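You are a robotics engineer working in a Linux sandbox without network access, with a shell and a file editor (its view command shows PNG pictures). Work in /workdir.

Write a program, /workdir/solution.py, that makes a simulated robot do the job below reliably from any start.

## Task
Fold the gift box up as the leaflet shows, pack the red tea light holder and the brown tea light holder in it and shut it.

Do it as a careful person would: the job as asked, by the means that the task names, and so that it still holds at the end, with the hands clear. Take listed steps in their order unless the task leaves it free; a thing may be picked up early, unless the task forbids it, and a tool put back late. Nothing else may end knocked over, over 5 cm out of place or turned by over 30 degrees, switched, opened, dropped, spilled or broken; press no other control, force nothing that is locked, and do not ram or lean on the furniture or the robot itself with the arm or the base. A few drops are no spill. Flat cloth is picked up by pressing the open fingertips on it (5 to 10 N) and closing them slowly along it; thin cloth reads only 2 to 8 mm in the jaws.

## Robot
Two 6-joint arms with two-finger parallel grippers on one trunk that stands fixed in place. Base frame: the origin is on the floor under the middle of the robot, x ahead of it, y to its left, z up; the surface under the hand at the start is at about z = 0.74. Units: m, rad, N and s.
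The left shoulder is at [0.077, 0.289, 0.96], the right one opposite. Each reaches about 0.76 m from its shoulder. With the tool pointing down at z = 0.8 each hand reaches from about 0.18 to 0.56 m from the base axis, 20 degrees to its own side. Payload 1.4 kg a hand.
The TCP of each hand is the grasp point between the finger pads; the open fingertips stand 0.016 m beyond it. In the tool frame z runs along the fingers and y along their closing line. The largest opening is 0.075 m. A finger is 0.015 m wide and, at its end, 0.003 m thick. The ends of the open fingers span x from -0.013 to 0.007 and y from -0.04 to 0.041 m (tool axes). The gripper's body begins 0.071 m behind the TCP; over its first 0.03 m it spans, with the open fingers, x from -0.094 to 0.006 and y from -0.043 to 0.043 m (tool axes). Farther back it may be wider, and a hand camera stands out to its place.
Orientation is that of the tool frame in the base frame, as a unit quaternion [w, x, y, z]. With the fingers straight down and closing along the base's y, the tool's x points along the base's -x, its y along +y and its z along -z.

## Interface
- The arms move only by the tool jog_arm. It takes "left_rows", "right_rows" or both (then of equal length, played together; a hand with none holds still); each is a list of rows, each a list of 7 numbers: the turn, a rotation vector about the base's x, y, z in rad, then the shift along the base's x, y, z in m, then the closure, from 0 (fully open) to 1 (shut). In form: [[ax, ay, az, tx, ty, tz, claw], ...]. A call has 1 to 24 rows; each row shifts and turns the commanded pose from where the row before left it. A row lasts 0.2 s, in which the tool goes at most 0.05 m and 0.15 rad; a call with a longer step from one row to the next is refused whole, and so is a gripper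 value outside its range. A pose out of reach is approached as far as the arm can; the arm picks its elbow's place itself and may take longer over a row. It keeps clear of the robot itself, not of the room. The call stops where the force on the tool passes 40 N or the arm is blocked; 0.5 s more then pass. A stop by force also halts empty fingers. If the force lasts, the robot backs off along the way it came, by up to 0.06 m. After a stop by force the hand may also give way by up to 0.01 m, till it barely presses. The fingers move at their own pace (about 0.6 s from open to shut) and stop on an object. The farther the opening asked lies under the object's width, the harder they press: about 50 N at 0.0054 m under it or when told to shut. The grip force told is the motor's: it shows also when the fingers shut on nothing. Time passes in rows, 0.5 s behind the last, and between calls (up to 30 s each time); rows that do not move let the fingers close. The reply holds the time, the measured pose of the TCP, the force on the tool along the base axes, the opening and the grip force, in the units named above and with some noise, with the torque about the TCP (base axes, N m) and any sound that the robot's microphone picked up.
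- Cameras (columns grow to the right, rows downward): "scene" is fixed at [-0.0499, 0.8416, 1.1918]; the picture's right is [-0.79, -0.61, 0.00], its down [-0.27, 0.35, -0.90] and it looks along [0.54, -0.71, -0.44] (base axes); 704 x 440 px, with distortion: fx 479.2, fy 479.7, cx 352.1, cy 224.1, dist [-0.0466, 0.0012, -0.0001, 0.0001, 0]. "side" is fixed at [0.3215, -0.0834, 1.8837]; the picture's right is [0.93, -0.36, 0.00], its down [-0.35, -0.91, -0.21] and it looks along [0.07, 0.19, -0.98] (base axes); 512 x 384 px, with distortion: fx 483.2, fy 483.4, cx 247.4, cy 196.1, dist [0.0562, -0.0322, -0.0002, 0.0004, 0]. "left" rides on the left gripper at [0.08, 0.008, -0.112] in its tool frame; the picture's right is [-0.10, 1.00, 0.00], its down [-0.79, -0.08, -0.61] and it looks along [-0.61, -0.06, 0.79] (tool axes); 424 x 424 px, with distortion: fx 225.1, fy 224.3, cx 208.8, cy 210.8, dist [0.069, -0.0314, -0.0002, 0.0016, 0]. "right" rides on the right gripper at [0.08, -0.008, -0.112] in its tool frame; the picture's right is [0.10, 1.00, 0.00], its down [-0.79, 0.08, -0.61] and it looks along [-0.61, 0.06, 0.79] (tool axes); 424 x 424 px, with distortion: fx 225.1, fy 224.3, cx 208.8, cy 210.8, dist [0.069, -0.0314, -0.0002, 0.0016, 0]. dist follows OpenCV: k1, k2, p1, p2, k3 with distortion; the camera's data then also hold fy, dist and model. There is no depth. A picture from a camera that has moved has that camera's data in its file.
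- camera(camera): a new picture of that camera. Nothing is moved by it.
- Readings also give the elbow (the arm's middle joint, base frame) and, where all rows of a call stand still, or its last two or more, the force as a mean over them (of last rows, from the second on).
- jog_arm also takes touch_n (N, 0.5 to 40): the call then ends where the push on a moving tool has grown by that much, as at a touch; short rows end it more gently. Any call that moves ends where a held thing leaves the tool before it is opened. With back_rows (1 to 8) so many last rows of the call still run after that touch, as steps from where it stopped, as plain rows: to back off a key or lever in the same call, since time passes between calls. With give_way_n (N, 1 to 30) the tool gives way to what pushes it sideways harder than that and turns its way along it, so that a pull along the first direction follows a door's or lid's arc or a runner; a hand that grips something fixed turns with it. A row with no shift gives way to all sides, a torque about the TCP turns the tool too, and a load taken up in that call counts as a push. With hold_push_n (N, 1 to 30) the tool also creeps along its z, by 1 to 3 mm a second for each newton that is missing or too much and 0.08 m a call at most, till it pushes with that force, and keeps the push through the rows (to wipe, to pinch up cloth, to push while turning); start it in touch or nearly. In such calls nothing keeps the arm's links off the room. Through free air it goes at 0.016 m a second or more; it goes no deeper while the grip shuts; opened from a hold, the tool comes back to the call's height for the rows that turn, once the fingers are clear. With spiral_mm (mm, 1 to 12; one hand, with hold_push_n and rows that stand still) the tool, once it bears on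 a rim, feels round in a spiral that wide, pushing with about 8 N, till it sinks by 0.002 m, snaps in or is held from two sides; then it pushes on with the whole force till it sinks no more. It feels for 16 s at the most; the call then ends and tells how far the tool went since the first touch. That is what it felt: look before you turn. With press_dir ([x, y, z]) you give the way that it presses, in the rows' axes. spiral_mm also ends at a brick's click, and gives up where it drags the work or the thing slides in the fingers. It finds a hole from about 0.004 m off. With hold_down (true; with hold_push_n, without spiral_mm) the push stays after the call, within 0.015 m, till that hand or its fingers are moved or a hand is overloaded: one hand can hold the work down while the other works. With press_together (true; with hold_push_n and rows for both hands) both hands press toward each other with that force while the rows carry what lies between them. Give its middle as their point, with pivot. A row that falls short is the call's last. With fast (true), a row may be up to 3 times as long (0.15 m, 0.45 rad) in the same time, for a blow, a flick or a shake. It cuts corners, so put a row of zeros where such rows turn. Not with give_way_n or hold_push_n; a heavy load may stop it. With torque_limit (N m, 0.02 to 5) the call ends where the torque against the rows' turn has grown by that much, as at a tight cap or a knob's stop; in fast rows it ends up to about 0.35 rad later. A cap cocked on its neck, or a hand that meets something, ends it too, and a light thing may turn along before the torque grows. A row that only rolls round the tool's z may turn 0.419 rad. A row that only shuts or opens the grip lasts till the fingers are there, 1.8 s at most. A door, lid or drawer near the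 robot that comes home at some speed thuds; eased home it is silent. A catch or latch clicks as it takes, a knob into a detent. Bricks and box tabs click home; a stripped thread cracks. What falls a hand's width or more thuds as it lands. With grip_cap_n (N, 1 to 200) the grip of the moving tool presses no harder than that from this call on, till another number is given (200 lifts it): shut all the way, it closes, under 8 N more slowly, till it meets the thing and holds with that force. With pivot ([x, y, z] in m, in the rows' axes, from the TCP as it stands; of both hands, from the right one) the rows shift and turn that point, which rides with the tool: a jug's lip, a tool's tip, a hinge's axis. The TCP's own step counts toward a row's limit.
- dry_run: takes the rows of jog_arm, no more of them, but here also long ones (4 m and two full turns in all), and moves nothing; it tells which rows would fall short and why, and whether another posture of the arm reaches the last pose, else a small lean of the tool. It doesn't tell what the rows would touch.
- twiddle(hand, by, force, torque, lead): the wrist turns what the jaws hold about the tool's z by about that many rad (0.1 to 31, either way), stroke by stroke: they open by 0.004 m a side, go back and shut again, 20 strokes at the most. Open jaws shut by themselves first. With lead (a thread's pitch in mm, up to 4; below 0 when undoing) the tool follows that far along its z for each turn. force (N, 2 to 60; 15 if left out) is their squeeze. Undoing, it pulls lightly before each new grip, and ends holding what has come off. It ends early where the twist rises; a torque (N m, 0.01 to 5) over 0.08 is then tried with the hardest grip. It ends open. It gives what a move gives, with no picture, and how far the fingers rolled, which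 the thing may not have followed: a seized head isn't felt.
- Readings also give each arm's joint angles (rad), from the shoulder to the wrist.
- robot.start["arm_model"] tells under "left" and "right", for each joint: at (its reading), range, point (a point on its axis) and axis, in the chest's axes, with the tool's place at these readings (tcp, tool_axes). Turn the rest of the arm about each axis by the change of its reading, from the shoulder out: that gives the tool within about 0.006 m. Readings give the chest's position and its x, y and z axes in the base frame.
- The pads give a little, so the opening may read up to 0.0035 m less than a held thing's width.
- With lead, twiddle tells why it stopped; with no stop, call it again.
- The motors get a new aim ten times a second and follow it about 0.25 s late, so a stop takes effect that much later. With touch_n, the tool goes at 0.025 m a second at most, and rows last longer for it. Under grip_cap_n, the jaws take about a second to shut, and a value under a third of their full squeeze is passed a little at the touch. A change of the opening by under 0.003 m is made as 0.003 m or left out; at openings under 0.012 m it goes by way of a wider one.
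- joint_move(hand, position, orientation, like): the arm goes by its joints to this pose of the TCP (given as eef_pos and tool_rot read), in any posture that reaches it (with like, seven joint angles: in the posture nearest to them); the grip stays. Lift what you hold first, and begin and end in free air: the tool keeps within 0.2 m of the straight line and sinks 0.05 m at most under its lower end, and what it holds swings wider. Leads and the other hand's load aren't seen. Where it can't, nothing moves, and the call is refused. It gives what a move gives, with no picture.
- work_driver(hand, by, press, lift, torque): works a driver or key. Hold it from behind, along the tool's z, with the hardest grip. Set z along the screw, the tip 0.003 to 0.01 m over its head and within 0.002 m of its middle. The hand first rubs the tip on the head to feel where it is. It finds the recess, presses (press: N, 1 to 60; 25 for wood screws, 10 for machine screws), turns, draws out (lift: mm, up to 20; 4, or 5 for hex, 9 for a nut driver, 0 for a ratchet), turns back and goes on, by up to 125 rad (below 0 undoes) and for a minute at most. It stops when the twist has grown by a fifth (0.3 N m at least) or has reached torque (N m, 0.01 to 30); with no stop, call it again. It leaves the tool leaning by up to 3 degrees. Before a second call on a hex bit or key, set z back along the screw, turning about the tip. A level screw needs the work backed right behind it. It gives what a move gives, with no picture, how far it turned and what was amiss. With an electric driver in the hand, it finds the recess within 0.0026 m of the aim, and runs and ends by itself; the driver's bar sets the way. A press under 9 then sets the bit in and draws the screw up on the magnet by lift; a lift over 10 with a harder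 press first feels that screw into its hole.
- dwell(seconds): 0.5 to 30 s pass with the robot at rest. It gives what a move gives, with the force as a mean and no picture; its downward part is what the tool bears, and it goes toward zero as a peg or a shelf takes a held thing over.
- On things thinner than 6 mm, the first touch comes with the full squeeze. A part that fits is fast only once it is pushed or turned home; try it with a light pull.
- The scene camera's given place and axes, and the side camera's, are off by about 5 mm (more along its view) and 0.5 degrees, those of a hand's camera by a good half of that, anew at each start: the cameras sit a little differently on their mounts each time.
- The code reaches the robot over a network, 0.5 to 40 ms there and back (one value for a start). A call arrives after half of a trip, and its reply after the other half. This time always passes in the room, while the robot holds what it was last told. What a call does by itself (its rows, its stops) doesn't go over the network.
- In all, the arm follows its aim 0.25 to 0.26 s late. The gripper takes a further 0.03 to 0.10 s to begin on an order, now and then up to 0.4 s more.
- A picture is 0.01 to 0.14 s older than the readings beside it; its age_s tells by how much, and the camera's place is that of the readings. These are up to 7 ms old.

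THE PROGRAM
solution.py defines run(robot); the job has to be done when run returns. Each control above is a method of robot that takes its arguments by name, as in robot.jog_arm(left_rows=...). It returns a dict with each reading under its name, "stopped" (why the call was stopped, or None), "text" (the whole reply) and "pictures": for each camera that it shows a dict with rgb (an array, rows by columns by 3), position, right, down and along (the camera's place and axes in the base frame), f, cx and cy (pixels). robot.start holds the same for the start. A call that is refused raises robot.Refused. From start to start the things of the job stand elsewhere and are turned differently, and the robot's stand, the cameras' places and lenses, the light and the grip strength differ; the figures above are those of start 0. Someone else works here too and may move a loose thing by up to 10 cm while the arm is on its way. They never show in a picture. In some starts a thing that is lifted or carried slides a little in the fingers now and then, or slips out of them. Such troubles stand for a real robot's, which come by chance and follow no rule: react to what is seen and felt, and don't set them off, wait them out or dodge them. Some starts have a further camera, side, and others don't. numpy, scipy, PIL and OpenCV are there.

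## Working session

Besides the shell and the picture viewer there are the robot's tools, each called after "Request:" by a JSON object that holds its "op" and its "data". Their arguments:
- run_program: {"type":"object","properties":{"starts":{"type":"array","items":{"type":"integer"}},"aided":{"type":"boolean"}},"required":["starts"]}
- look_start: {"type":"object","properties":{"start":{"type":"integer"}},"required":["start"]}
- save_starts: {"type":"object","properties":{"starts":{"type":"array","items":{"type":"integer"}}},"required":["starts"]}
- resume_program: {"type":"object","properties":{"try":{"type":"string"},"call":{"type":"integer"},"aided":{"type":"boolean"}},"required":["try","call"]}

Start 0 reads:
clock: 0.0
left_eef_pos: [0.3121, 0.1166, 0.9516]
left_tool_rot: [-0.001, 0.001, 1.0, -0.003]
left_wrist_force: [-0.5, 0.1, 0.3]
left_moment: [0.0, 0.02, 0.01]
left_gripper_width: 0.0749
left_grasp_force: 0.1
left_joint angles: [0.552, 0.293, 0.0, 1.6, 1.244, 1.564, 0.55]
left_elbow: [0.1419, 0.249, 1.2129]
right_eef_pos: [0.2714, -0.4524, 0.9942]
right_tool_rot: [-0.001, 0.0, 1.0, -0.004]
right_wrist_force: [0.5, 0.1, 0.3]
right_moment: [-0.03, 0.01, 0.01]
right_gripper_width: 0.0749
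right_grasp_force: 0.0
right_joint angles: [-0.532, 0.094, 0.0, 1.672, 1.374, 1.58, -0.532]
right_elbow: [0.0982, -0.3231, 1.223]
chest position: [-0.0, -0.0, 0.9601]
chest axes: [[1.0, 0.0, 0.0], [0.0, 1.0, 0.0], [0.0, 0.0, 1.0]]
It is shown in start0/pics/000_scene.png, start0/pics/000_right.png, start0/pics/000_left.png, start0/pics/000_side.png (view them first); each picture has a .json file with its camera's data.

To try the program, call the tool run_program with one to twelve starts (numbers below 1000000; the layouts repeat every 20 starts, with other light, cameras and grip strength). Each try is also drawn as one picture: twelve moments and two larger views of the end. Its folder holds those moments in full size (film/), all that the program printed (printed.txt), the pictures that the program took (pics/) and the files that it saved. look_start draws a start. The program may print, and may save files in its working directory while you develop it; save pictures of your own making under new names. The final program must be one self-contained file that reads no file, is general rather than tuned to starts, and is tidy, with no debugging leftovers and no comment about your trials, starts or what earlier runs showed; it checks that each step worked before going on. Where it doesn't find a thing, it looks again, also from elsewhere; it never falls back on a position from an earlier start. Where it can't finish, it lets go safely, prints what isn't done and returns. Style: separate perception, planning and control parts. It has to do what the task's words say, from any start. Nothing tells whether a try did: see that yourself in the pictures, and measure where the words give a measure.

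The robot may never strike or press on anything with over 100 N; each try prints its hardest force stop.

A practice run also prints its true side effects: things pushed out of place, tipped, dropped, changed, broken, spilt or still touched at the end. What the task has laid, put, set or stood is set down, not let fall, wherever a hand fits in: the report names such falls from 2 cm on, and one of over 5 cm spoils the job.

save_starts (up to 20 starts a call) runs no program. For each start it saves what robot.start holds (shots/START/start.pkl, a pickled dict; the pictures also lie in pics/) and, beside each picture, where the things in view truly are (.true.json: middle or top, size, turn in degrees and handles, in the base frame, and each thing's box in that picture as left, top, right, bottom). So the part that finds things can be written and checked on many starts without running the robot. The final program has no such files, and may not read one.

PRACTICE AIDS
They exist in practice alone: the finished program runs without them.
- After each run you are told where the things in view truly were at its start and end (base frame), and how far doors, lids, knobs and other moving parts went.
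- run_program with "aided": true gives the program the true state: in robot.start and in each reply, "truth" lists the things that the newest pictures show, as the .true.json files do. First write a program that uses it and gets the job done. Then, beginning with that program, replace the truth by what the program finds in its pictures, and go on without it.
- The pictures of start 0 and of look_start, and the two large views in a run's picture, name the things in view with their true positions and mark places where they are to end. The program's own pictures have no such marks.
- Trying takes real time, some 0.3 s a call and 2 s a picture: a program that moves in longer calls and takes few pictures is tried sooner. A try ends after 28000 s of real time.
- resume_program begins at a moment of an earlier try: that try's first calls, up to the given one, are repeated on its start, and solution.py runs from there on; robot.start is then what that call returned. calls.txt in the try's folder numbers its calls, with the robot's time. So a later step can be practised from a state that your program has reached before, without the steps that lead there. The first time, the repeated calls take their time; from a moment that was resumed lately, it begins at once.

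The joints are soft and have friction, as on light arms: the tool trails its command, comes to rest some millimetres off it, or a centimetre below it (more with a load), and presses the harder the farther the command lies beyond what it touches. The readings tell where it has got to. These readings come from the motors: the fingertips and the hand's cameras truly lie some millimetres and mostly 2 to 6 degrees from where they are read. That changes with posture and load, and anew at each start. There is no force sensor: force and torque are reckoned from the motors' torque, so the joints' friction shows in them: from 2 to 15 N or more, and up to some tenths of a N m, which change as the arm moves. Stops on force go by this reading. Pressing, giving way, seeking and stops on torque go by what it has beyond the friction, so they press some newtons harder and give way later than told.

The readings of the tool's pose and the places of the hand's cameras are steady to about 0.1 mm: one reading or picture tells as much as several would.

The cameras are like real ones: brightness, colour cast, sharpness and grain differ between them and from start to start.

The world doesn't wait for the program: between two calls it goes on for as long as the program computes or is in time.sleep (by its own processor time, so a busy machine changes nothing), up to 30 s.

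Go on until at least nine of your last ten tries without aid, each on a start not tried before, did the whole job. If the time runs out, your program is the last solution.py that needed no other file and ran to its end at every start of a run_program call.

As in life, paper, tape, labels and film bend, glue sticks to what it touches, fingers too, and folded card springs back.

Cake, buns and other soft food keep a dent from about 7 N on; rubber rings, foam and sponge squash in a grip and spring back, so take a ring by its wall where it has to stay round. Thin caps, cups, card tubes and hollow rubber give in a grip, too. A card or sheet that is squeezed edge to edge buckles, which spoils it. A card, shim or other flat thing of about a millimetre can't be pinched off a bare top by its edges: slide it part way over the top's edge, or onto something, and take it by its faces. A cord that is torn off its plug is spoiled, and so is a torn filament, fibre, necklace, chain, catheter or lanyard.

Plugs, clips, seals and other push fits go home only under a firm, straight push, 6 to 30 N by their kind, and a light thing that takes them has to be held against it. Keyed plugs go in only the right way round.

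```bash
cd /workdir; ls -laR . | head -60; nproc; free -g; python3 -c "import numpy, scipy, cv2, PIL; print(numpy.__version__, scipy.__version__, cv2.__version__, PIL.__version__)"; for f in start0/pics/*.json; do echo $f; cat $f; echo; done
```

```text
.:
total 16
drwxr-xr-x  4 agent agent 4096 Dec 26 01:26 .
drwxr-xr-x 22 root  root  4096 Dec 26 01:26 ..
drwxr-xr-x  2 agent agent 4096 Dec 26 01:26 pics
drwxr-xr-x  3 agent agent 4096 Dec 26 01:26 start0

./pics:
total 8
drwxr-xr-x 2 agent agent 4096 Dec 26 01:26 .
drwxr-xr-x 4 agent agent 4096 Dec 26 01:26 ..

./start0:
total 12
drwxr-xr-x 3 agent agent 4096 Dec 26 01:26 .
drwxr-xr-x 4 agent agent 4096 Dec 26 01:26 ..
drwxr-xr-x 2 agent agent 4096 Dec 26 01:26 pics

./start0/pics:
total 1288
drwxr-xr-x 2 agent agent   4096 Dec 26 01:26 .
drwxr-xr-x 3 agent agent   4096 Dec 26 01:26 ..
-rw-r--r-- 1 agent agent    278 Jan  1  1970 000_left.json
-rw-r--r-- 1 agent agent 275298 Jan  1  1970 000_left.png
-rw-r--r-- 1 agent agent    275 Jan  1  1970 000_right.json
-rw-r--r-- 1 agent agent 232278 Jan  1  1970 000_right.png
-rw-r--r-- 1 agent agent    277 Jan  1  1970 000_scene.json
-rw-r--r-- 1 agent agent 452248 Jan  1  1970 000_scene.png
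-rw-r--r-- 1 agent agent    278 Jan  1  1970 000_side.json
-rw-r--r-- 1 agent agent 323726 Jan  1  1970 000_side.png
2
               total        used        free      shared  buff/cache   available
Mem:               3           0           3           0           0           3
Swap:              0           0           0
2.3.5 1.16.1 4.12.0 12.3.0
start0/pics/000_left.json
{"position": [0.2319, 0.1252, 1.0627], "right": [0.0981, 0.9951, -0.0079], "down": [0.7872, -0.0728, 0.6124], "along": [0.6088, -0.0663, -0.7905], "f": 225.1, "cx": 208.8, "cy": 210.8, "fy": 224.3, "dist": [0.069, -0.0314, -0.0002, 0.0016, 0], "model": "radial", "age_s": 0.036}
start0/pics/000_right.json
{"position": [0.1918, -0.4585, 1.1053], "right": [-0.0979, 0.9952, -0.0102], "down": [0.7879, 0.0838, 0.61], "along": [0.608, 0.0517, -0.7923], "f": 225.1, "cx": 208.8, "cy": 210.8, "fy": 224.3, "dist": [0.069, -0.0314, -0.0002, 0.0016, 0], "model": "radial", "age_s": 0.045}
start0/pics/000_scene.json
{"position": [-0.0499, 0.8416, 1.1918], "right": [-0.7947, -0.607, 0.0], "down": [-0.2693, 0.3526, -0.8962], "along": [0.544, -0.7122, -0.4437], "f": 479.2, "cx": 352.1, "cy": 224.1, "fy": 479.7, "dist": [-0.0466, 0.0012, -0.0001, 0.0001, 0], "model": "radial", "age_s": 0.027}
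start0/pics/000_side.json
{"position": [0.3215, -0.0834, 1.8837], "right": [0.9338, -0.3578, 0.0], "down": [-0.3502, -0.9139, -0.2052], "along": [0.0734, 0.1916, -0.9787], "f": 483.2, "cx": 247.4, "cy": 196.1, "fy": 483.4, "dist": [0.0562, -0.0322, -0.0002, 0.0004, 0], "model": "radial", "age_s": 0.044}
```

View /workdir/start0/pics/000_scene.png

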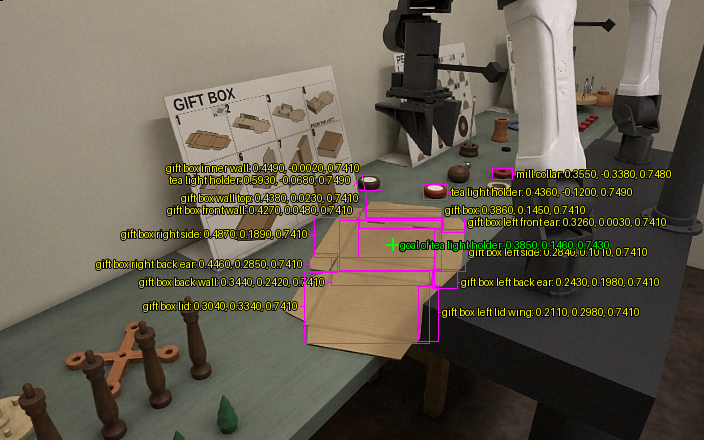

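View /workdir/start0/pics/000_right.png

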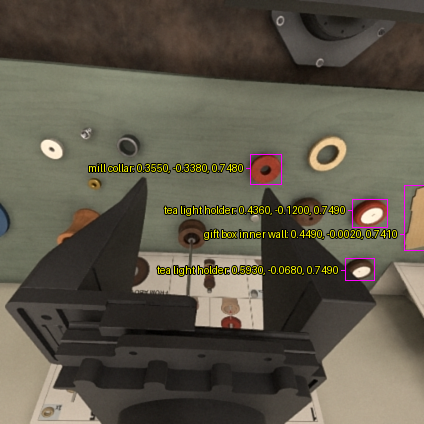

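View /workdir/start0/pics/000_left.png

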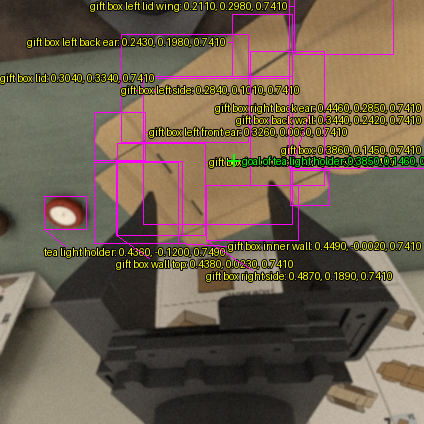

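View /workdir/start0/pics/000_side.png

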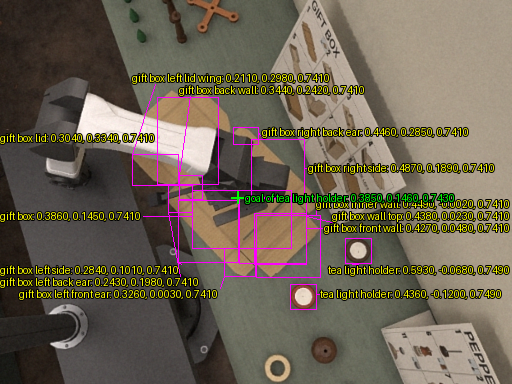

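Request:
{"op": "save_starts", "data": {"starts": [0,1,2,3,4,5,6,7,8,9,10,11,12,13,14,15,16,17,18,19]}}

```text
shots/0: start.pkl, pics/000_scene.true.json, pics/000_right.true.json, pics/000_left.true.json, pics/000_side.true.json
shots/1: start.pkl, pics/000_scene.true.json, pics/000_right.true.json, pics/000_left.true.json, pics/000_side.true.json
shots/2: start.pkl, pics/000_scene.true.json, pics/000_right.true.json, pics/000_left.true.json, pics/000_side.true.json
shots/3: start.pkl, pics/000_scene.true.json, pics/000_right.true.json, pics/000_left.true.json, pics/000_side.true.json
shots/4: start.pkl, pics/000_scene.true.json, pics/000_right.true.json, pics/000_left.true.json, pics/000_side.true.json
shots/5: start.pkl, pics/000_scene.true.json, pics/000_right.true.json, pics/000_left.true.json, pics/000_side.true.json
shots/6: start.pkl, pics/000_scene.true.json, pics/000_right.true.json, pics/000_left.true.json, pics/000_side.true.json
shots/7: start.pkl, pics/000_scene.true.json, pics/000_right.true.json, pics/000_left.true.json, pics/000_side.true.json
shots/8: start.pkl, pics/000_scene.true.json, pics/000_right.true.json, pics/000_left.true.json, pics/000_side.true.json
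shots/9: start.pkl, pics/000_scene.true.json, pics/000_right.true.json, pics/000_left.true.json, pics/000_side.true.json
shots/10: start.pkl, pics/000_scene.true.json, pics/000_right.true.json, pics/000_left.true.json, pics/000_side.true.json
shots/11: start.pkl, pics/000_scene.true.json, pics/000_right.true.json, pics/000_left.true.json, pics/000_side.true.json
shots/12: start.pkl, pics/000_scene.true.json, pics/000_right.true.json, pics/000_left.true.json, pics/000_side.true.json
shots/13: start.pkl, pics/000_scene.true.json, pics/000_right.true.json, pics/000_left.true.json, pics/000_side.true.json
shots/14: start.pkl, pics/000_scene.true.json, pics/000_right.true.json, pics/000_left.true.json, pics/000_side.true.json
shots/15: start.pkl, pics/000_scene.true.json, pics/000_right.true.json, pics/000_left.true.json, pics/000_side.true.json
shots/16: start.pkl, pics/000_scene.true.json, pics/000_right.true.json, pics/000_left.true.json, pics/000_side.true.json
shots/17: start.pkl, pics/000_scene.true.json, pics/000_right.true.json, pics/000_left.true.json, pics/000_side.true.json
shots/18: start.pkl, pics/000_scene.true.json, pics/000_right.true.json, pics/000_left.true.json, pics/000_side.true.json
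shots/19: start.pkl, pics/000_scene.true.json, pics/000_right.true.json, pics/000_left.true.json, pics/000_side.true.json
```

```bash
cd /workdir; ls -la shots/0 shots/0/pics; cat shots/0/pics/000_scene.true.json; python3 -c "
import pickle
d=pickle.load(open('shots/0/start.pkl','rb'))
for k,v in d.items():
    if k=='pictures':
        for c,p in v.items(): print(c,{a:(b if a!='rgb' else b.shape) for a,b in p.items()})
    else: print(k,':',v)
"
```

```text
shots/0:
total 2556
drwxr-xr-x  3 agent agent    4096 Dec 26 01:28 .
drwxr-xr-x 22 agent agent    4096 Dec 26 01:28 ..
drwxr-xr-x  2 agent agent    4096 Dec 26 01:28 pics
-rw-r--r--  1 agent agent 2603270 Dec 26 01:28 start.pkl

shots/0/pics:
total 1276
drwxr-xr-x 2 agent agent   4096 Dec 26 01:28 .
drwxr-xr-x 3 agent agent   4096 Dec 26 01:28 ..
-rw-r--r-- 1 agent agent    278 Jan  1  1970 000_left.json
-rw-r--r-- 1 agent agent 265194 Jan  1  1970 000_left.png
-rw-r--r-- 1 agent agent   3259 Jan  1  1970 000_left.true.json
-rw-r--r-- 1 agent agent    275 Jan  1  1970 000_right.json
-rw-r--r-- 1 agent agent 236368 Jan  1  1970 000_right.png
-rw-r--r-- 1 agent agent   3010 Jan  1  1970 000_right.true.json
-rw-r--r-- 1 agent agent    277 Jan  1  1970 000_scene.json
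-rw-r--r-- 1 agent agent 446038 Jan  1  1970 000_scene.png
-rw-r--r-- 1 agent agent   3329 Jan  1  1970 000_scene.true.json
-rw-r--r-- 1 agent agent    278 Jan  1  1970 000_side.json
-rw-r--r-- 1 agent agent 312408 Jan  1  1970 000_side.png
-rw-r--r-- 1 agent agent   3299 Jan  1  1970 000_side.true.json
{"time_s": 0.0, "things": [{"name": "gift box", "centre": [0.386, 0.145, 0.741], "size": [0.173, 0.163, 0.003], "yaw": 23.0, "tilt": 0, "foot_top_z": [0.74, 0.743], "box": [339, 220, 441, 270]}, {"name": "tea light holder", "centre": [0.436, -0.12, 0.749], "size": [0.057, 0.057, 0.019], "yaw": 142.0, "tilt": 0, "foot_top_z": [0.74, 0.759], "box": [423, 184, 447, 199]}, {"name": "gift box inside", "top": [0.385, 0.146, 0.743], "size": [0.146, 0.126], "yaw": 23.0}, {"name": "tea light holder", "centre": [0.593, -0.068, 0.749], "size": [0.057, 0.057, 0.019], "yaw": -109.0, "tilt": 0, "foot_top_z": [0.74, 0.759], "box": [357, 175, 381, 190]}, {"name": "gift box left side", "centre": [0.284, 0.101, 0.741], "moves": "turns", "axis": [-0.39, 0.92, 0.0], "pivot": [0.306, 0.111, 0.741], "now": 0.0, "shut_open": [90.0, 0.0], "box": [434, 229, 465, 271]}, {"name": "gift box left back ear", "centre": [0.243, 0.198, 0.741], "handles": [[0.243, 0.221, 0.741]], "moves": "turns", "axis": [0.92, 0.39, 0.0], "pivot": [0.253, 0.173, 0.741], "now": 0.0, "shut_open": [90.0, 0.0], "box": [432, 269, 457, 288]}, {"name": "gift box left front ear", "centre": [0.326, 0.003, 0.741], "handles": [[0.344, -0.015, 0.741]], "moves": "turns", "axis": [-0.92, -0.39, 0.0], "pivot": [0.314, 0.029, 0.741], "now": -0.0, "shut_open": [90.0, 0.0], "box": [442, 217, 464, 232]}, {"name": "gift box back wall", "centre": [0.344, 0.242, 0.741], "moves": "turns", "axis": [0.92, 0.39, 0.0], "pivot": [0.353, 0.22, 0.741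], "now": -0.0, "shut_open": [90.0, 0.0], "box": [331, 257, 434, 285]}, {"name": "gift box front wall", "centre": [0.427, 0.048, 0.741], "moves": "turns", "axis": [-0.92, -0.39, 0.0], "pivot": [0.418, 0.07, 0.741], "now": -0.0, "shut_open": [90.0, 0.0], "box": [359, 211, 443, 228]}, {"name": "gift box wall top", "centre": [0.438, 0.023, 0.741], "moves": "turns", "axis": [-0.92, -0.39, 0.0], "pivot": [0.437, 0.026, 0.741], "now": -0.0, "shut_open": [90.0, 0.0], "box": [365, 209, 441, 218]}, {"name": "gift box inner wall", "centre": [0.449, -0.002, 0.741], "handles": [[0.455, -0.017, 0.741]], "moves": "turns", "axis": [-0.92, -0.39, 0.0], "pivot": [0.439, 0.02, 0.741], "now": 0.0, "shut_open": [90.0, 0.0], "box": [366, 201, 441, 217]}, {"name": "gift box right side", "centre": [0.487, 0.189, 0.741], "moves": "turns", "axis": [0.39, -0.92, 0.0], "pivot": [0.465, 0.179, 0.741], "now": 0.0, "shut_open": [90.0, 0.0], "box": [314, 217, 358, 257]}, {"name": "mill collar", "centre": [0.355, -0.338, 0.748], "size": [0.051, 0.051, 0.016], "yaw": -90.0, "tilt": 0, "foot_top_z": [0.74, 0.756], "box": [492, 168, 512, 179]}, {"name": "gift box left lid wing", "centre": [0.211, 0.298, 0.741], "handles": [[0.194, 0.302, 0.741]], "moves": "turns", "axis": [-0.39, 0.92, 0.0], "pivot": [0.229, 0.302, 0.741], "now": 0.0, "shut_open": [90.0, 0.0], "box": [418, 286, 438, 341]}, {"name": "gift box right back ear", "centre": [0.446, 0.285, 0.741], "handles": [[0.434, 0.302, 0.741]], "moves": "turns", "axis": [0.92, 0.39, 0.0], "pivot": [0.457, 0.261, 0.741], "now": 0.0, "shut_open": [90.0, 0.0], "box": [309, 253, 337, 272]}, {"name": "gift box lid", "centre": [0.304, 0.334, 0.741], "moves": "turns", "axis": [0.92, 0.39, 0.0], "pivot": [0.334, 0.264, 0.741], "now": -0.0, "shut_open": [90.0, 0.0],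 "box": [304, 271, 429, 343]}]}stopped : None
text : clock: 0.0
left_eef_pos: [0.3121, 0.1166, 0.9516]
left_tool_rot: [-0.001, 0.001, 1.0, -0.003]
left_wrist_force: [-0.5, 0.1, 0.3]
left_moment: [0.0, 0.02, 0.01]
left_gripper_width: 0.0749
left_grasp_force: 0.1
left_joint angles: [0.552, 0.293, 0.0, 1.6, 1.244, 1.564, 0.55]
left_elbow: [0.1419, 0.249, 1.2129]
right_eef_pos: [0.2714, -0.4524, 0.9942]
right_tool_rot: [-0.001, 0.0, 1.0, -0.004]
right_wrist_force: [0.5, 0.1, 0.3]
right_moment: [-0.03, 0.01, 0.01]
right_gripper_width: 0.0749
right_grasp_force: 0.0
right_joint angles: [-0.532, 0.094, 0.0, 1.672, 1.374, 1.58, -0.532]
right_elbow: [0.0982, -0.3231, 1.223]
chest position: [-0.0, -0.0, 0.9601]
chest axes: [[1.0, 0.0, 0.0], [0.0, 1.0, 0.0], [0.0, 0.0, 1.0]]
clock : 0.0
left_eef_pos : [0.3121, 0.1166, 0.9516]
left_tool_rot : [-0.001, 0.001, 1.0, -0.003]
left_wrist_force : [-0.5, 0.1, 0.3]
left_moment : [0.0, 0.02, 0.01]
left_gripper_width : 0.0749
left_grasp_force : 0.1
left_joint angles : [0.552, 0.293, 0.0, 1.6, 1.244, 1.564, 0.55]
left_elbow : [0.1419, 0.249, 1.2129]
right_eef_pos : [0.2714, -0.4524, 0.9942]
right_tool_rot : [-0.001, 0.0, 1.0, -0.004]
right_wrist_force : [0.5, 0.1, 0.3]
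right_moment : [-0.03, 0.01, 0.01]
right_gripper_width : 0.0749
right_grasp_force : 0.0
right_joint angles : [-0.532, 0.094, 0.0, 1.672, 1.374, 1.58, -0.532]
right_elbow : [0.0982, -0.3231, 1.223]
chest position : [-0.0, -0.0, 0.9601]
chest axes : [[1.0, 0.0, 0.0], [0.0, 1.0, 0.0], [0.0, 0.0, 1.0]]
scene {'position': array([-0.0499,  0.8416,  1.1918]), 'right': array([-0.7947, -0.607 ,  0.    ]), 'down': array([-0.2693,  0.3526, -0.8962]), 'along': array([ 0.544 , -0.7122, -0.4437]), 'f': 479.2, 'cx': 352.1, 'cy': 224.1, 'fy': 479.7, 'dist': array([-0.0466,  0.0012, -0.0001,  0.0001,  0.    ]), 'model': 'radial', 'age_s': 0.027, 'rgb': (440, 704, 3)}
right {'position': array([ 0.1918, -0.4585,  1.1053]), 'right': array([-0.0979,  0.9952, -0.0102]), 'down': array([0.7879, 0.0838, 0.61  ]), 'along': array([ 0.608 ,  0.0517, -0.7923]), 'f': 225.1, 'cx': 208.8, 'cy': 210.8, 'fy': 224.3, 'dist': array([ 0.069 , -0.0314, -0.0002,  0.0016,  0.    ]), 'model': 'radial', 'age_s': 0.045, 'rgb': (424, 424, 3)}
left {'position': array([0.2319, 0.1252, 1.0627]), 'right': array([ 0.0981,  0.9951, -0.0079]), 'down': array([ 0.7872, -0.0728,  0.6124]), 'along': array([ 0.6088, -0.0663, -0.7905]), 'f': 225.1, 'cx': 208.8, 'cy': 210.8, 'fy': 224.3, 'dist': array([ 0.069 , -0.0314, -0.0002,  0.0016,  0.    ]), 'model': 'radial', 'age_s': 0.036, 'rgb': (424, 424, 3)}
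side {'position': array([ 0.3215, -0.0834,  1.8837]), 'right': array([ 0.9338, -0.3578,  0.    ]), 'down': array([-0.3502, -0.9139, -0.2052]), 'along': array([ 0.0734,  0.1916, -0.9787]), 'f': 483.2, 'cx': 247.4, 'cy': 196.1, 'fy': 483.4, 'dist': array([ 0.0562, -0.0322, -0.0002,  0.0004,  0.    ]), 'model': 'radial', 'age_s': 0.044, 'rgb': (384, 512, 3)}
arm_model : {'left': {'at': [0.55187, 0.29339, 0.0, 1.60064, 1.24459, 1.56434, 0.5496], 'range': [[-2.58309, 3.01942], [-1.53589, 2.05949], [0.0, 0.0], [0.03491, 3.05433], [-1.53589, 1.53589], [0.03491, 3.10669], [-2.05949, 2.05949]], 'point': [[0.06, 0.3, -0.0409], [0.077, 0.2895, 0.0], [0.077, 0.2895, 0.0], [0.142, 0.2495, 0.2527], [0.3561, 0.1177, 0.2318], [0.3899, 0.0969, 0.1579], [0.3563, 0.1173, 0.1225]], 'axis': [[0.0, 0.0, -1.0], [0.5243, 0.8516, 0.0], [0.0, 0.0, 0.0], [0.5243, 0.8516, 0.0], [0.5243, 0.8516, 0.0], [0.8516, -0.5243, 0.0028], [0.001, 0.007, 1.0]], 'slides': [False, False, False, False, False, False, False], 'tcp': [0.3121, 0.1165, -0.0085], 'tool_axes': [[-1.0, 0.0022, 0.001], [0.0022, 1.0, -0.007], [-0.001, -0.007, -1.0]]}, 'right': {'at': [-0.53267, 0.09338, 0.0, 1.67185, 1.3734, 1.57987, -0.53198], 'range': [[-2.58309, 3.01942], [-1.53589, 2.05949], [0.0, 0.0], [0.03491, 3.05433], [-1.53589, 1.53589], [0.03491, 3.10669], [-2.05949, 2.05949]], 'point': [[0.06, -0.3, -0.0409], [0.0772, -0.3101, 0.0], [0.0772, -0.3101, 0.0], [0.0985, -0.3226, 0.2628], [0.3155, -0.4506, 0.2744], [0.3497, -0.4708, 0.2005], [0.3156, -0.4511, 0.1651]], 'axis': [[0.0, 0.0, 1.0], [0.5078, 0.8615, 0.0], [0.0, 0.0, 0.0], [0.5078, 0.8615, 0.0], [0.5078, 0.8615, 0.0], [-0.8615, 0.5078, -0.003], [-0.002, -0.0093, -1.0]], 'slides': [False, False, False, False, False, False, False], 'tcp': [0.2714, -0.4522, 0.0342], 'tool_axes':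 [[-1.0, 0.0007, 0.002], [0.0007, 1.0, -0.0093], [-0.002, -0.0093, -1.0]]}}
```

```bash
cd /workdir; mkdir -p view tools; cat > tools/mont.py <<'E'
import sys, cv2, numpy as np
def mont(files, out, cols, scale=1.0, labels=None):
    ims=[cv2.imread(f) if isinstance(f,str) else f for f in files]
    ims=[cv2.resize(i,None,fx=scale,fy=scale,interpolation=cv2.INTER_AREA if scale<1 else cv2.INTER_CUBIC) for i in ims]
    h=max(i.shape[0] for i in ims); w=max(i.shape[1] for i in ims)
    rows=(len(ims)+cols-1)//cols
    M=np.zeros((rows*h,cols*w,3),np.uint8)
    for k,i in enumerate(ims):
        i=i.copy()
        if labels: cv2.putText(i,str(labels[k]),(4,16),0,0.5,(0,255,255),1)
        M[k//cols*h:k//cols*h+i.shape[0],k%cols*w:k%cols*w+i.shape[1]]=i
    cv2.imwrite(out,M)
if __name__=='__main__':
    fs=sys.argv[4:]
    mont(fs,sys.argv[1],int(sys.argv[2]),float(sys.argv[3]),[f.split('/')[-1][:-4] for f in fs])
E
python3 -c "
import sys; sys.path.insert(0,'tools')
from mont import *
mont([f'shots/{i}/pics/000_scene.png' for i in range(20)],'view/scenes.png',4,0.7,list(range(20)))
mont([f'shots/{i}/pics/000_side.png' for i in range(20)],'view/sides.png',5,0.75,list(range(20)))
i=cv2.imread('shots/0/pics/000_scene.png')[50:370,150:480]
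cv2.imwrite('view/a.png',cv2.resize(i,None,fx=4,fy=4,interpolation=cv2.INTER_CUBIC))
"
python3 - <<'E'
import json,glob
for s in range(20):
    T={}
    for f in glob.glob(f'/workdir/shots/{s}/pics/*.true.json'):
        for t in json.load(open(f))['things']:
            T[(t['name'],tuple(t.get('centre',t.get('top'))))]=t
    b=[t for k,t in T.items() if k[0]=='gift box'][0]
    ins=[t for k,t in T.items() if k[0]=='gift box inside']
    print(s,b['centre'],b['size'],b['yaw'],ins[0]['size'] if ins else None,[ (k[0],k[1],t['size']) for k,t in T.items() if not k[0].startswith('gift box')], len([k for k in T if k[0].startswith('gift')]))
E
```

```text
0 [0.386, 0.145, 0.741] [0.173, 0.163, 0.003] 23.0 [0.146, 0.126] [('tea light holder', (0.436, -0.12, 0.749), [0.057, 0.057, 0.019]), ('tea light holder', (0.593, -0.068, 0.749), [0.057, 0.057, 0.019]), ('mill collar', (0.355, -0.338, 0.748), [0.051, 0.051, 0.016])] 13
1 [0.297, 0.16, 0.741] [0.173, 0.163, 0.003] 23.0 [0.146, 0.126] [('tea light holder', (0.224, -0.11, 0.749), [0.057, 0.057, 0.019]), ('tea light holder', (0.432, -0.137, 0.749), [0.057, 0.057, 0.019]), ('mill collar', (0.255, -0.388, 0.748), [0.051, 0.051, 0.016]), ('mill knob', (0.355, -0.388, 0.75), [0.022, 0.022, 0.02]), ('mill foot', (0.405, -0.508, 0.827), [0.058, 0.058, 0.175]), ('mill head', (0.335, -0.293, 0.759), [0.057, 0.057, 0.038])] 10
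2 [0.336, 0.161, 0.741] [0.173, 0.163, 0.003] -8.0 [0.146, 0.126] [('tea light holder', (0.25, -0.086, 0.749), [0.057, 0.057, 0.019]), ('tea light holder', (0.476, -0.152, 0.749), [0.057, 0.057, 0.019]), ('mill collar', (0.305, -0.338, 0.748), [0.051, 0.051, 0.016]), ('mill foot', (0.455, -0.458, 0.827), [0.058, 0.058, 0.175]), ('mill knob', (0.405, -0.338, 0.75), [0.022, 0.022, 0.02])] 11
3 [0.308, -0.083, 0.741] [0.173, 0.163, 0.003] -3.0 [0.146, 0.126] [('tea light holder', (0.494, -0.187, 0.749), [0.057, 0.057, 0.019]), ('tea light holder', (0.284, -0.315, 0.749), [0.057, 0.057, 0.019]), ('maple band', (0.275, -0.393, 0.746), [0.057, 0.057, 0.012]), ('mill head', (0.385, -0.393, 0.759), [0.057, 0.057, 0.038]), ('mill collar', (0.305, -0.488, 0.748), [0.051, 0.051, 0.016])] 11
4 [0.27, 0.182, 0.741] [0.173, 0.163, 0.003] 11.0 [0.146, 0.126] [('tea light holder', (0.357, -0.089, 0.749), [0.057, 0.057, 0.019]), ('tea light holder', (0.524, -0.117, 0.749), [0.057, 0.057, 0.019]), ('mill collar', (0.255, -0.338, 0.748), [0.051, 0.051, 0.016]), ('mill knob', (0.355, -0.338, 0.75), [0.022, 0.022, 0.02]), ('mill foot', (0.405, -0.458, 0.827), [0.058, 0.058, 0.175]), ('pepper mill leaflet', (0.533, -0.458, 0.887), [0.42, 0.121, 0.295]), ('mill head', (0.335, -0.243, 0.759), [0.057, 0.057, 0.038]), ('maple band', (0.225, -0.243, 0.746), [0.057, 0.057, 0.012])] 8
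5 [0.285, 0.052, 0.741] [0.173, 0.163, 0.003] 20.0 [0.146, 0.126] [('tea light holder', (0.197, -0.238, 0.749), [0.057, 0.057, 0.019]), ('tea light holder', (0.354, -0.233, 0.749), [0.057, 0.057, 0.019]), ('pyramid post', (0.29, 0.442, 0.8), [0.026, 0.026, 0.12]), ('pyramid post', (0.29, 0.502, 0.8), [0.026, 0.026, 0.12]), ('pyramid post', (0.29, 0.562, 0.8), [0.026, 0.026, 0.12]), ('turned tree', (0.195, 0.477, 0.765), [0.023, 0.023, 0.05]), ('top cross', (0.392, 0.492, 0.745), [0.111, 0.111, 0.01]), ('mill head', (0.335, -0.393, 0.759), [0.057, 0.057, 0.038]), ('turned tree', (0.195, 0.537, 0.765), [0.023, 0.023, 0.05])] 7
6 [0.379, 0.205, 0.741] [0.173, 0.163, 0.003] 19.0 [0.146, 0.126] [('tea light holder', (0.348, -0.036, 0.749), [0.057, 0.057, 0.019]), ('tea light holder', (0.361, -0.128, 0.749), [0.057, 0.057, 0.019]), ('mill collar', (0.355, -0.338, 0.748), [0.051, 0.051, 0.016]), ('maple band', (0.325, -0.243, 0.746), [0.057, 0.057, 0.012]), ('mill knob', (0.455, -0.338, 0.75), [0.022, 0.022, 0.02])] 11
7 [0.27, 0.169, 0.741] [0.173, 0.163, 0.003] 1.0 [0.146, 0.126] [('tea light holder', (0.193, -0.068, 0.749), [0.057, 0.057, 0.019]), ('tea light holder', (0.313, -0.106, 0.749), [0.057, 0.057, 0.019]), ('mill head', (0.335, -0.243, 0.759), [0.057, 0.057, 0.038]), ('maple band', (0.225, -0.243, 0.746), [0.057, 0.057, 0.012])] 12
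8 [0.249, 0.188, 0.741] [0.173, 0.163, 0.003] -7.0 [0.146, 0.126] [('tea light holder', (0.288, -0.094, 0.749), [0.057, 0.057, 0.019]), ('tea light holder', (0.373, 0.003, 0.749), [0.057, 0.057, 0.019]), ('mill foot', (0.405, -0.408, 0.827), [0.058, 0.058, 0.175]), ('mill collar', (0.255, -0.288, 0.748), [0.051, 0.051, 0.016]), ('mill knob', (0.355, -0.288, 0.75), [0.022, 0.022, 0.02]), ('pepper mill leaflet', (0.533, -0.408, 0.887), [0.42, 0.121, 0.295])] 10
9 [0.334, 0.186, 0.741] [0.173, 0.163, 0.003] -8.0 [0.146, 0.126] [('tea light holder', (0.246, -0.05, 0.749), [0.057, 0.057, 0.019]), ('tea light holder', (0.456, -0.096, 0.749), [0.057, 0.057, 0.019]), ('mill foot', (0.455, -0.458, 0.827), [0.058, 0.058, 0.175]), ('pepper mill leaflet', (0.583, -0.458, 0.887), [0.42, 0.121, 0.295]), ('mill knob', (0.405, -0.338, 0.75), [0.022, 0.022, 0.02]), ('mill collar', (0.305, -0.338, 0.748), [0.051, 0.051, 0.016]), ('mill head', (0.385, -0.243, 0.759), [0.057, 0.057, 0.038]), ('mill barrel', (0.44, -0.663, 0.775), [0.055, 0.055, 0.07])] 8
10 [0.28, 0.261, 0.741] [0.173, 0.163, 0.003] 2.0 [0.146, 0.126] [('tea light holder', (0.249, -0.044, 0.749), [0.057, 0.057, 0.019]), ('tea light holder', (0.464, -0.034, 0.749), [0.057, 0.057, 0.019]), ('mill foot', (0.405, -0.408, 0.827), [0.058, 0.058, 0.175]), ('mill knob', (0.355, -0.288, 0.75), [0.022, 0.022, 0.02]), ('mill collar', (0.255, -0.288, 0.748), [0.051, 0.051, 0.016]), ('pepper mill leaflet', (0.533, -0.408, 0.887), [0.42, 0.121, 0.295]), ('mill head', (0.335, -0.193, 0.759), [0.057, 0.057, 0.038])] 9
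11 [0.389, 0.175, 0.741] [0.173, 0.163, 0.003] 4.0 [0.146, 0.126] [('tea light holder', (0.292, -0.126, 0.749), [0.057, 0.057, 0.019]), ('tea light holder', (0.441, -0.125, 0.749), [0.057, 0.057, 0.019]), ('mill foot', (0.505, -0.458, 0.827), [0.058, 0.058, 0.175]), ('mill collar', (0.355, -0.338, 0.748), [0.051, 0.051, 0.016]), ('mill knob', (0.455, -0.338, 0.75), [0.022, 0.022, 0.02]), ('pepper mill leaflet', (0.633, -0.458, 0.887), [0.42, 0.121, 0.295]), ('mill barrel', (0.49, -0.663, 0.775), [0.055, 0.055, 0.07]), ('maple band', (0.325, -0.243, 0.746), [0.057, 0.057, 0.012]), ('mill head', (0.435, -0.243, 0.759), [0.057, 0.057, 0.038])] 7
12 [0.321, -0.036, 0.741] [0.173, 0.163, 0.003] -5.0 [0.146, 0.126] [('tea light holder', (0.281, -0.3, 0.749), [0.057, 0.057, 0.019]), ('tea light holder', (0.558, -0.246, 0.749), [0.057, 0.057, 0.019]), ('maple band', (0.275, -0.393, 0.746), [0.057, 0.057, 0.012]), ('mill head', (0.385, -0.393, 0.759), [0.057, 0.057, 0.038])] 12
13 [0.236, 0.131, 0.741] [0.173, 0.163, 0.003] 2.0 [0.146, 0.126] [('tea light holder', (0.283, -0.149, 0.749), [0.057, 0.057, 0.019]), ('tea light holder', (0.451, -0.105, 0.749), [0.057, 0.057, 0.019]), ('mill head', (0.335, -0.243, 0.759), [0.057, 0.057, 0.038]), ('maple band', (0.225, -0.243, 0.746), [0.057, 0.057, 0.012])] 12
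14 [0.378, 0.092, 0.741] [0.173, 0.163, 0.003] -14.0 [0.146, 0.126] [('tea light holder', (0.598, -0.157, 0.749), [0.057, 0.057, 0.019]), ('tea light holder', (0.385, -0.173, 0.749), [0.057, 0.057, 0.019]), ('maple band', (0.325, -0.293, 0.746), [0.057, 0.057, 0.012]), ('mill head', (0.435, -0.293, 0.759), [0.057, 0.057, 0.038]), ('mill collar', (0.355, -0.388, 0.748), [0.051, 0.051, 0.016])] 11
15 [0.368, 0.016, 0.741] [0.173, 0.163, 0.003] 3.0 [0.146, 0.126] [('tea light holder', (0.296, -0.259, 0.749), [0.057, 0.057, 0.019]), ('tea light holder', (0.489, -0.215, 0.749), [0.057, 0.057, 0.019]), ('maple band', (0.325, -0.393, 0.746), [0.057, 0.057, 0.012]), ('mill head', (0.435, -0.393, 0.759), [0.057, 0.057, 0.038]), ('mill collar', (0.355, -0.488, 0.748), [0.051, 0.051, 0.016])] 11
16 [0.411, -0.018, 0.741] [0.173, 0.163, 0.003] 19.0 [0.146, 0.126] [('tea light holder', (0.388, -0.309, 0.749), [0.057, 0.057, 0.019]), ('tea light holder', (0.286, -0.263, 0.749), [0.057, 0.057, 0.019]), ('pyramid post', (0.39, 0.442, 0.8), [0.026, 0.026, 0.12]), ('turned tree', (0.295, 0.477, 0.765), [0.023, 0.023, 0.05]), ('pyramid post', (0.39, 0.502, 0.8), [0.026, 0.026, 0.12]), ('turned tree', (0.295, 0.537, 0.765), [0.023, 0.023, 0.05]), ('pyramid post', (0.39, 0.562, 0.8), [0.026, 0.026, 0.12]), ('maple band', (0.325, -0.393, 0.746), [0.057, 0.057, 0.012]), ('mill head', (0.435, -0.393, 0.759), [0.057, 0.057, 0.038]), ('turned tree', (0.295, 0.597, 0.765), [0.023, 0.023, 0.05])] 6
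17 [0.377, -0.007, 0.741] [0.173, 0.163, 0.003] 18.0 [0.146, 0.126] [('tea light holder', (0.337, -0.318, 0.749), [0.057, 0.057, 0.019]), ('tea light holder', (0.532, -0.251, 0.749), [0.057, 0.057, 0.019]), ('mill collar', (0.355, -0.488, 0.748), [0.051, 0.051, 0.016]), ('maple band', (0.325, -0.393, 0.746), [0.057, 0.057, 0.012]), ('mill knob', (0.455, -0.488, 0.75), [0.022, 0.022, 0.02])] 11
18 [0.334, 0.097, 0.741] [0.173, 0.163, 0.003] 33.0 [0.146, 0.126] [('tea light holder', (0.339, -0.146, 0.749), [0.057, 0.057, 0.019]), ('tea light holder', (0.245, -0.201, 0.749), [0.057, 0.057, 0.019]), ('mill head', (0.385, -0.343, 0.759), [0.057, 0.057, 0.038])] 13
19 [0.346, 0.027, 0.741] [0.173, 0.163, 0.003] 5.0 [0.146, 0.126] [('tea light holder', (0.383, -0.224, 0.749), [0.057, 0.057, 0.019]), ('tea light holder', (0.497, -0.266, 0.749), [0.057, 0.057, 0.019]), ('maple band', (0.275, -0.343, 0.746), [0.057, 0.057, 0.012]), ('mill head', (0.385, -0.343, 0.759), [0.057, 0.057, 0.038])] 12
```

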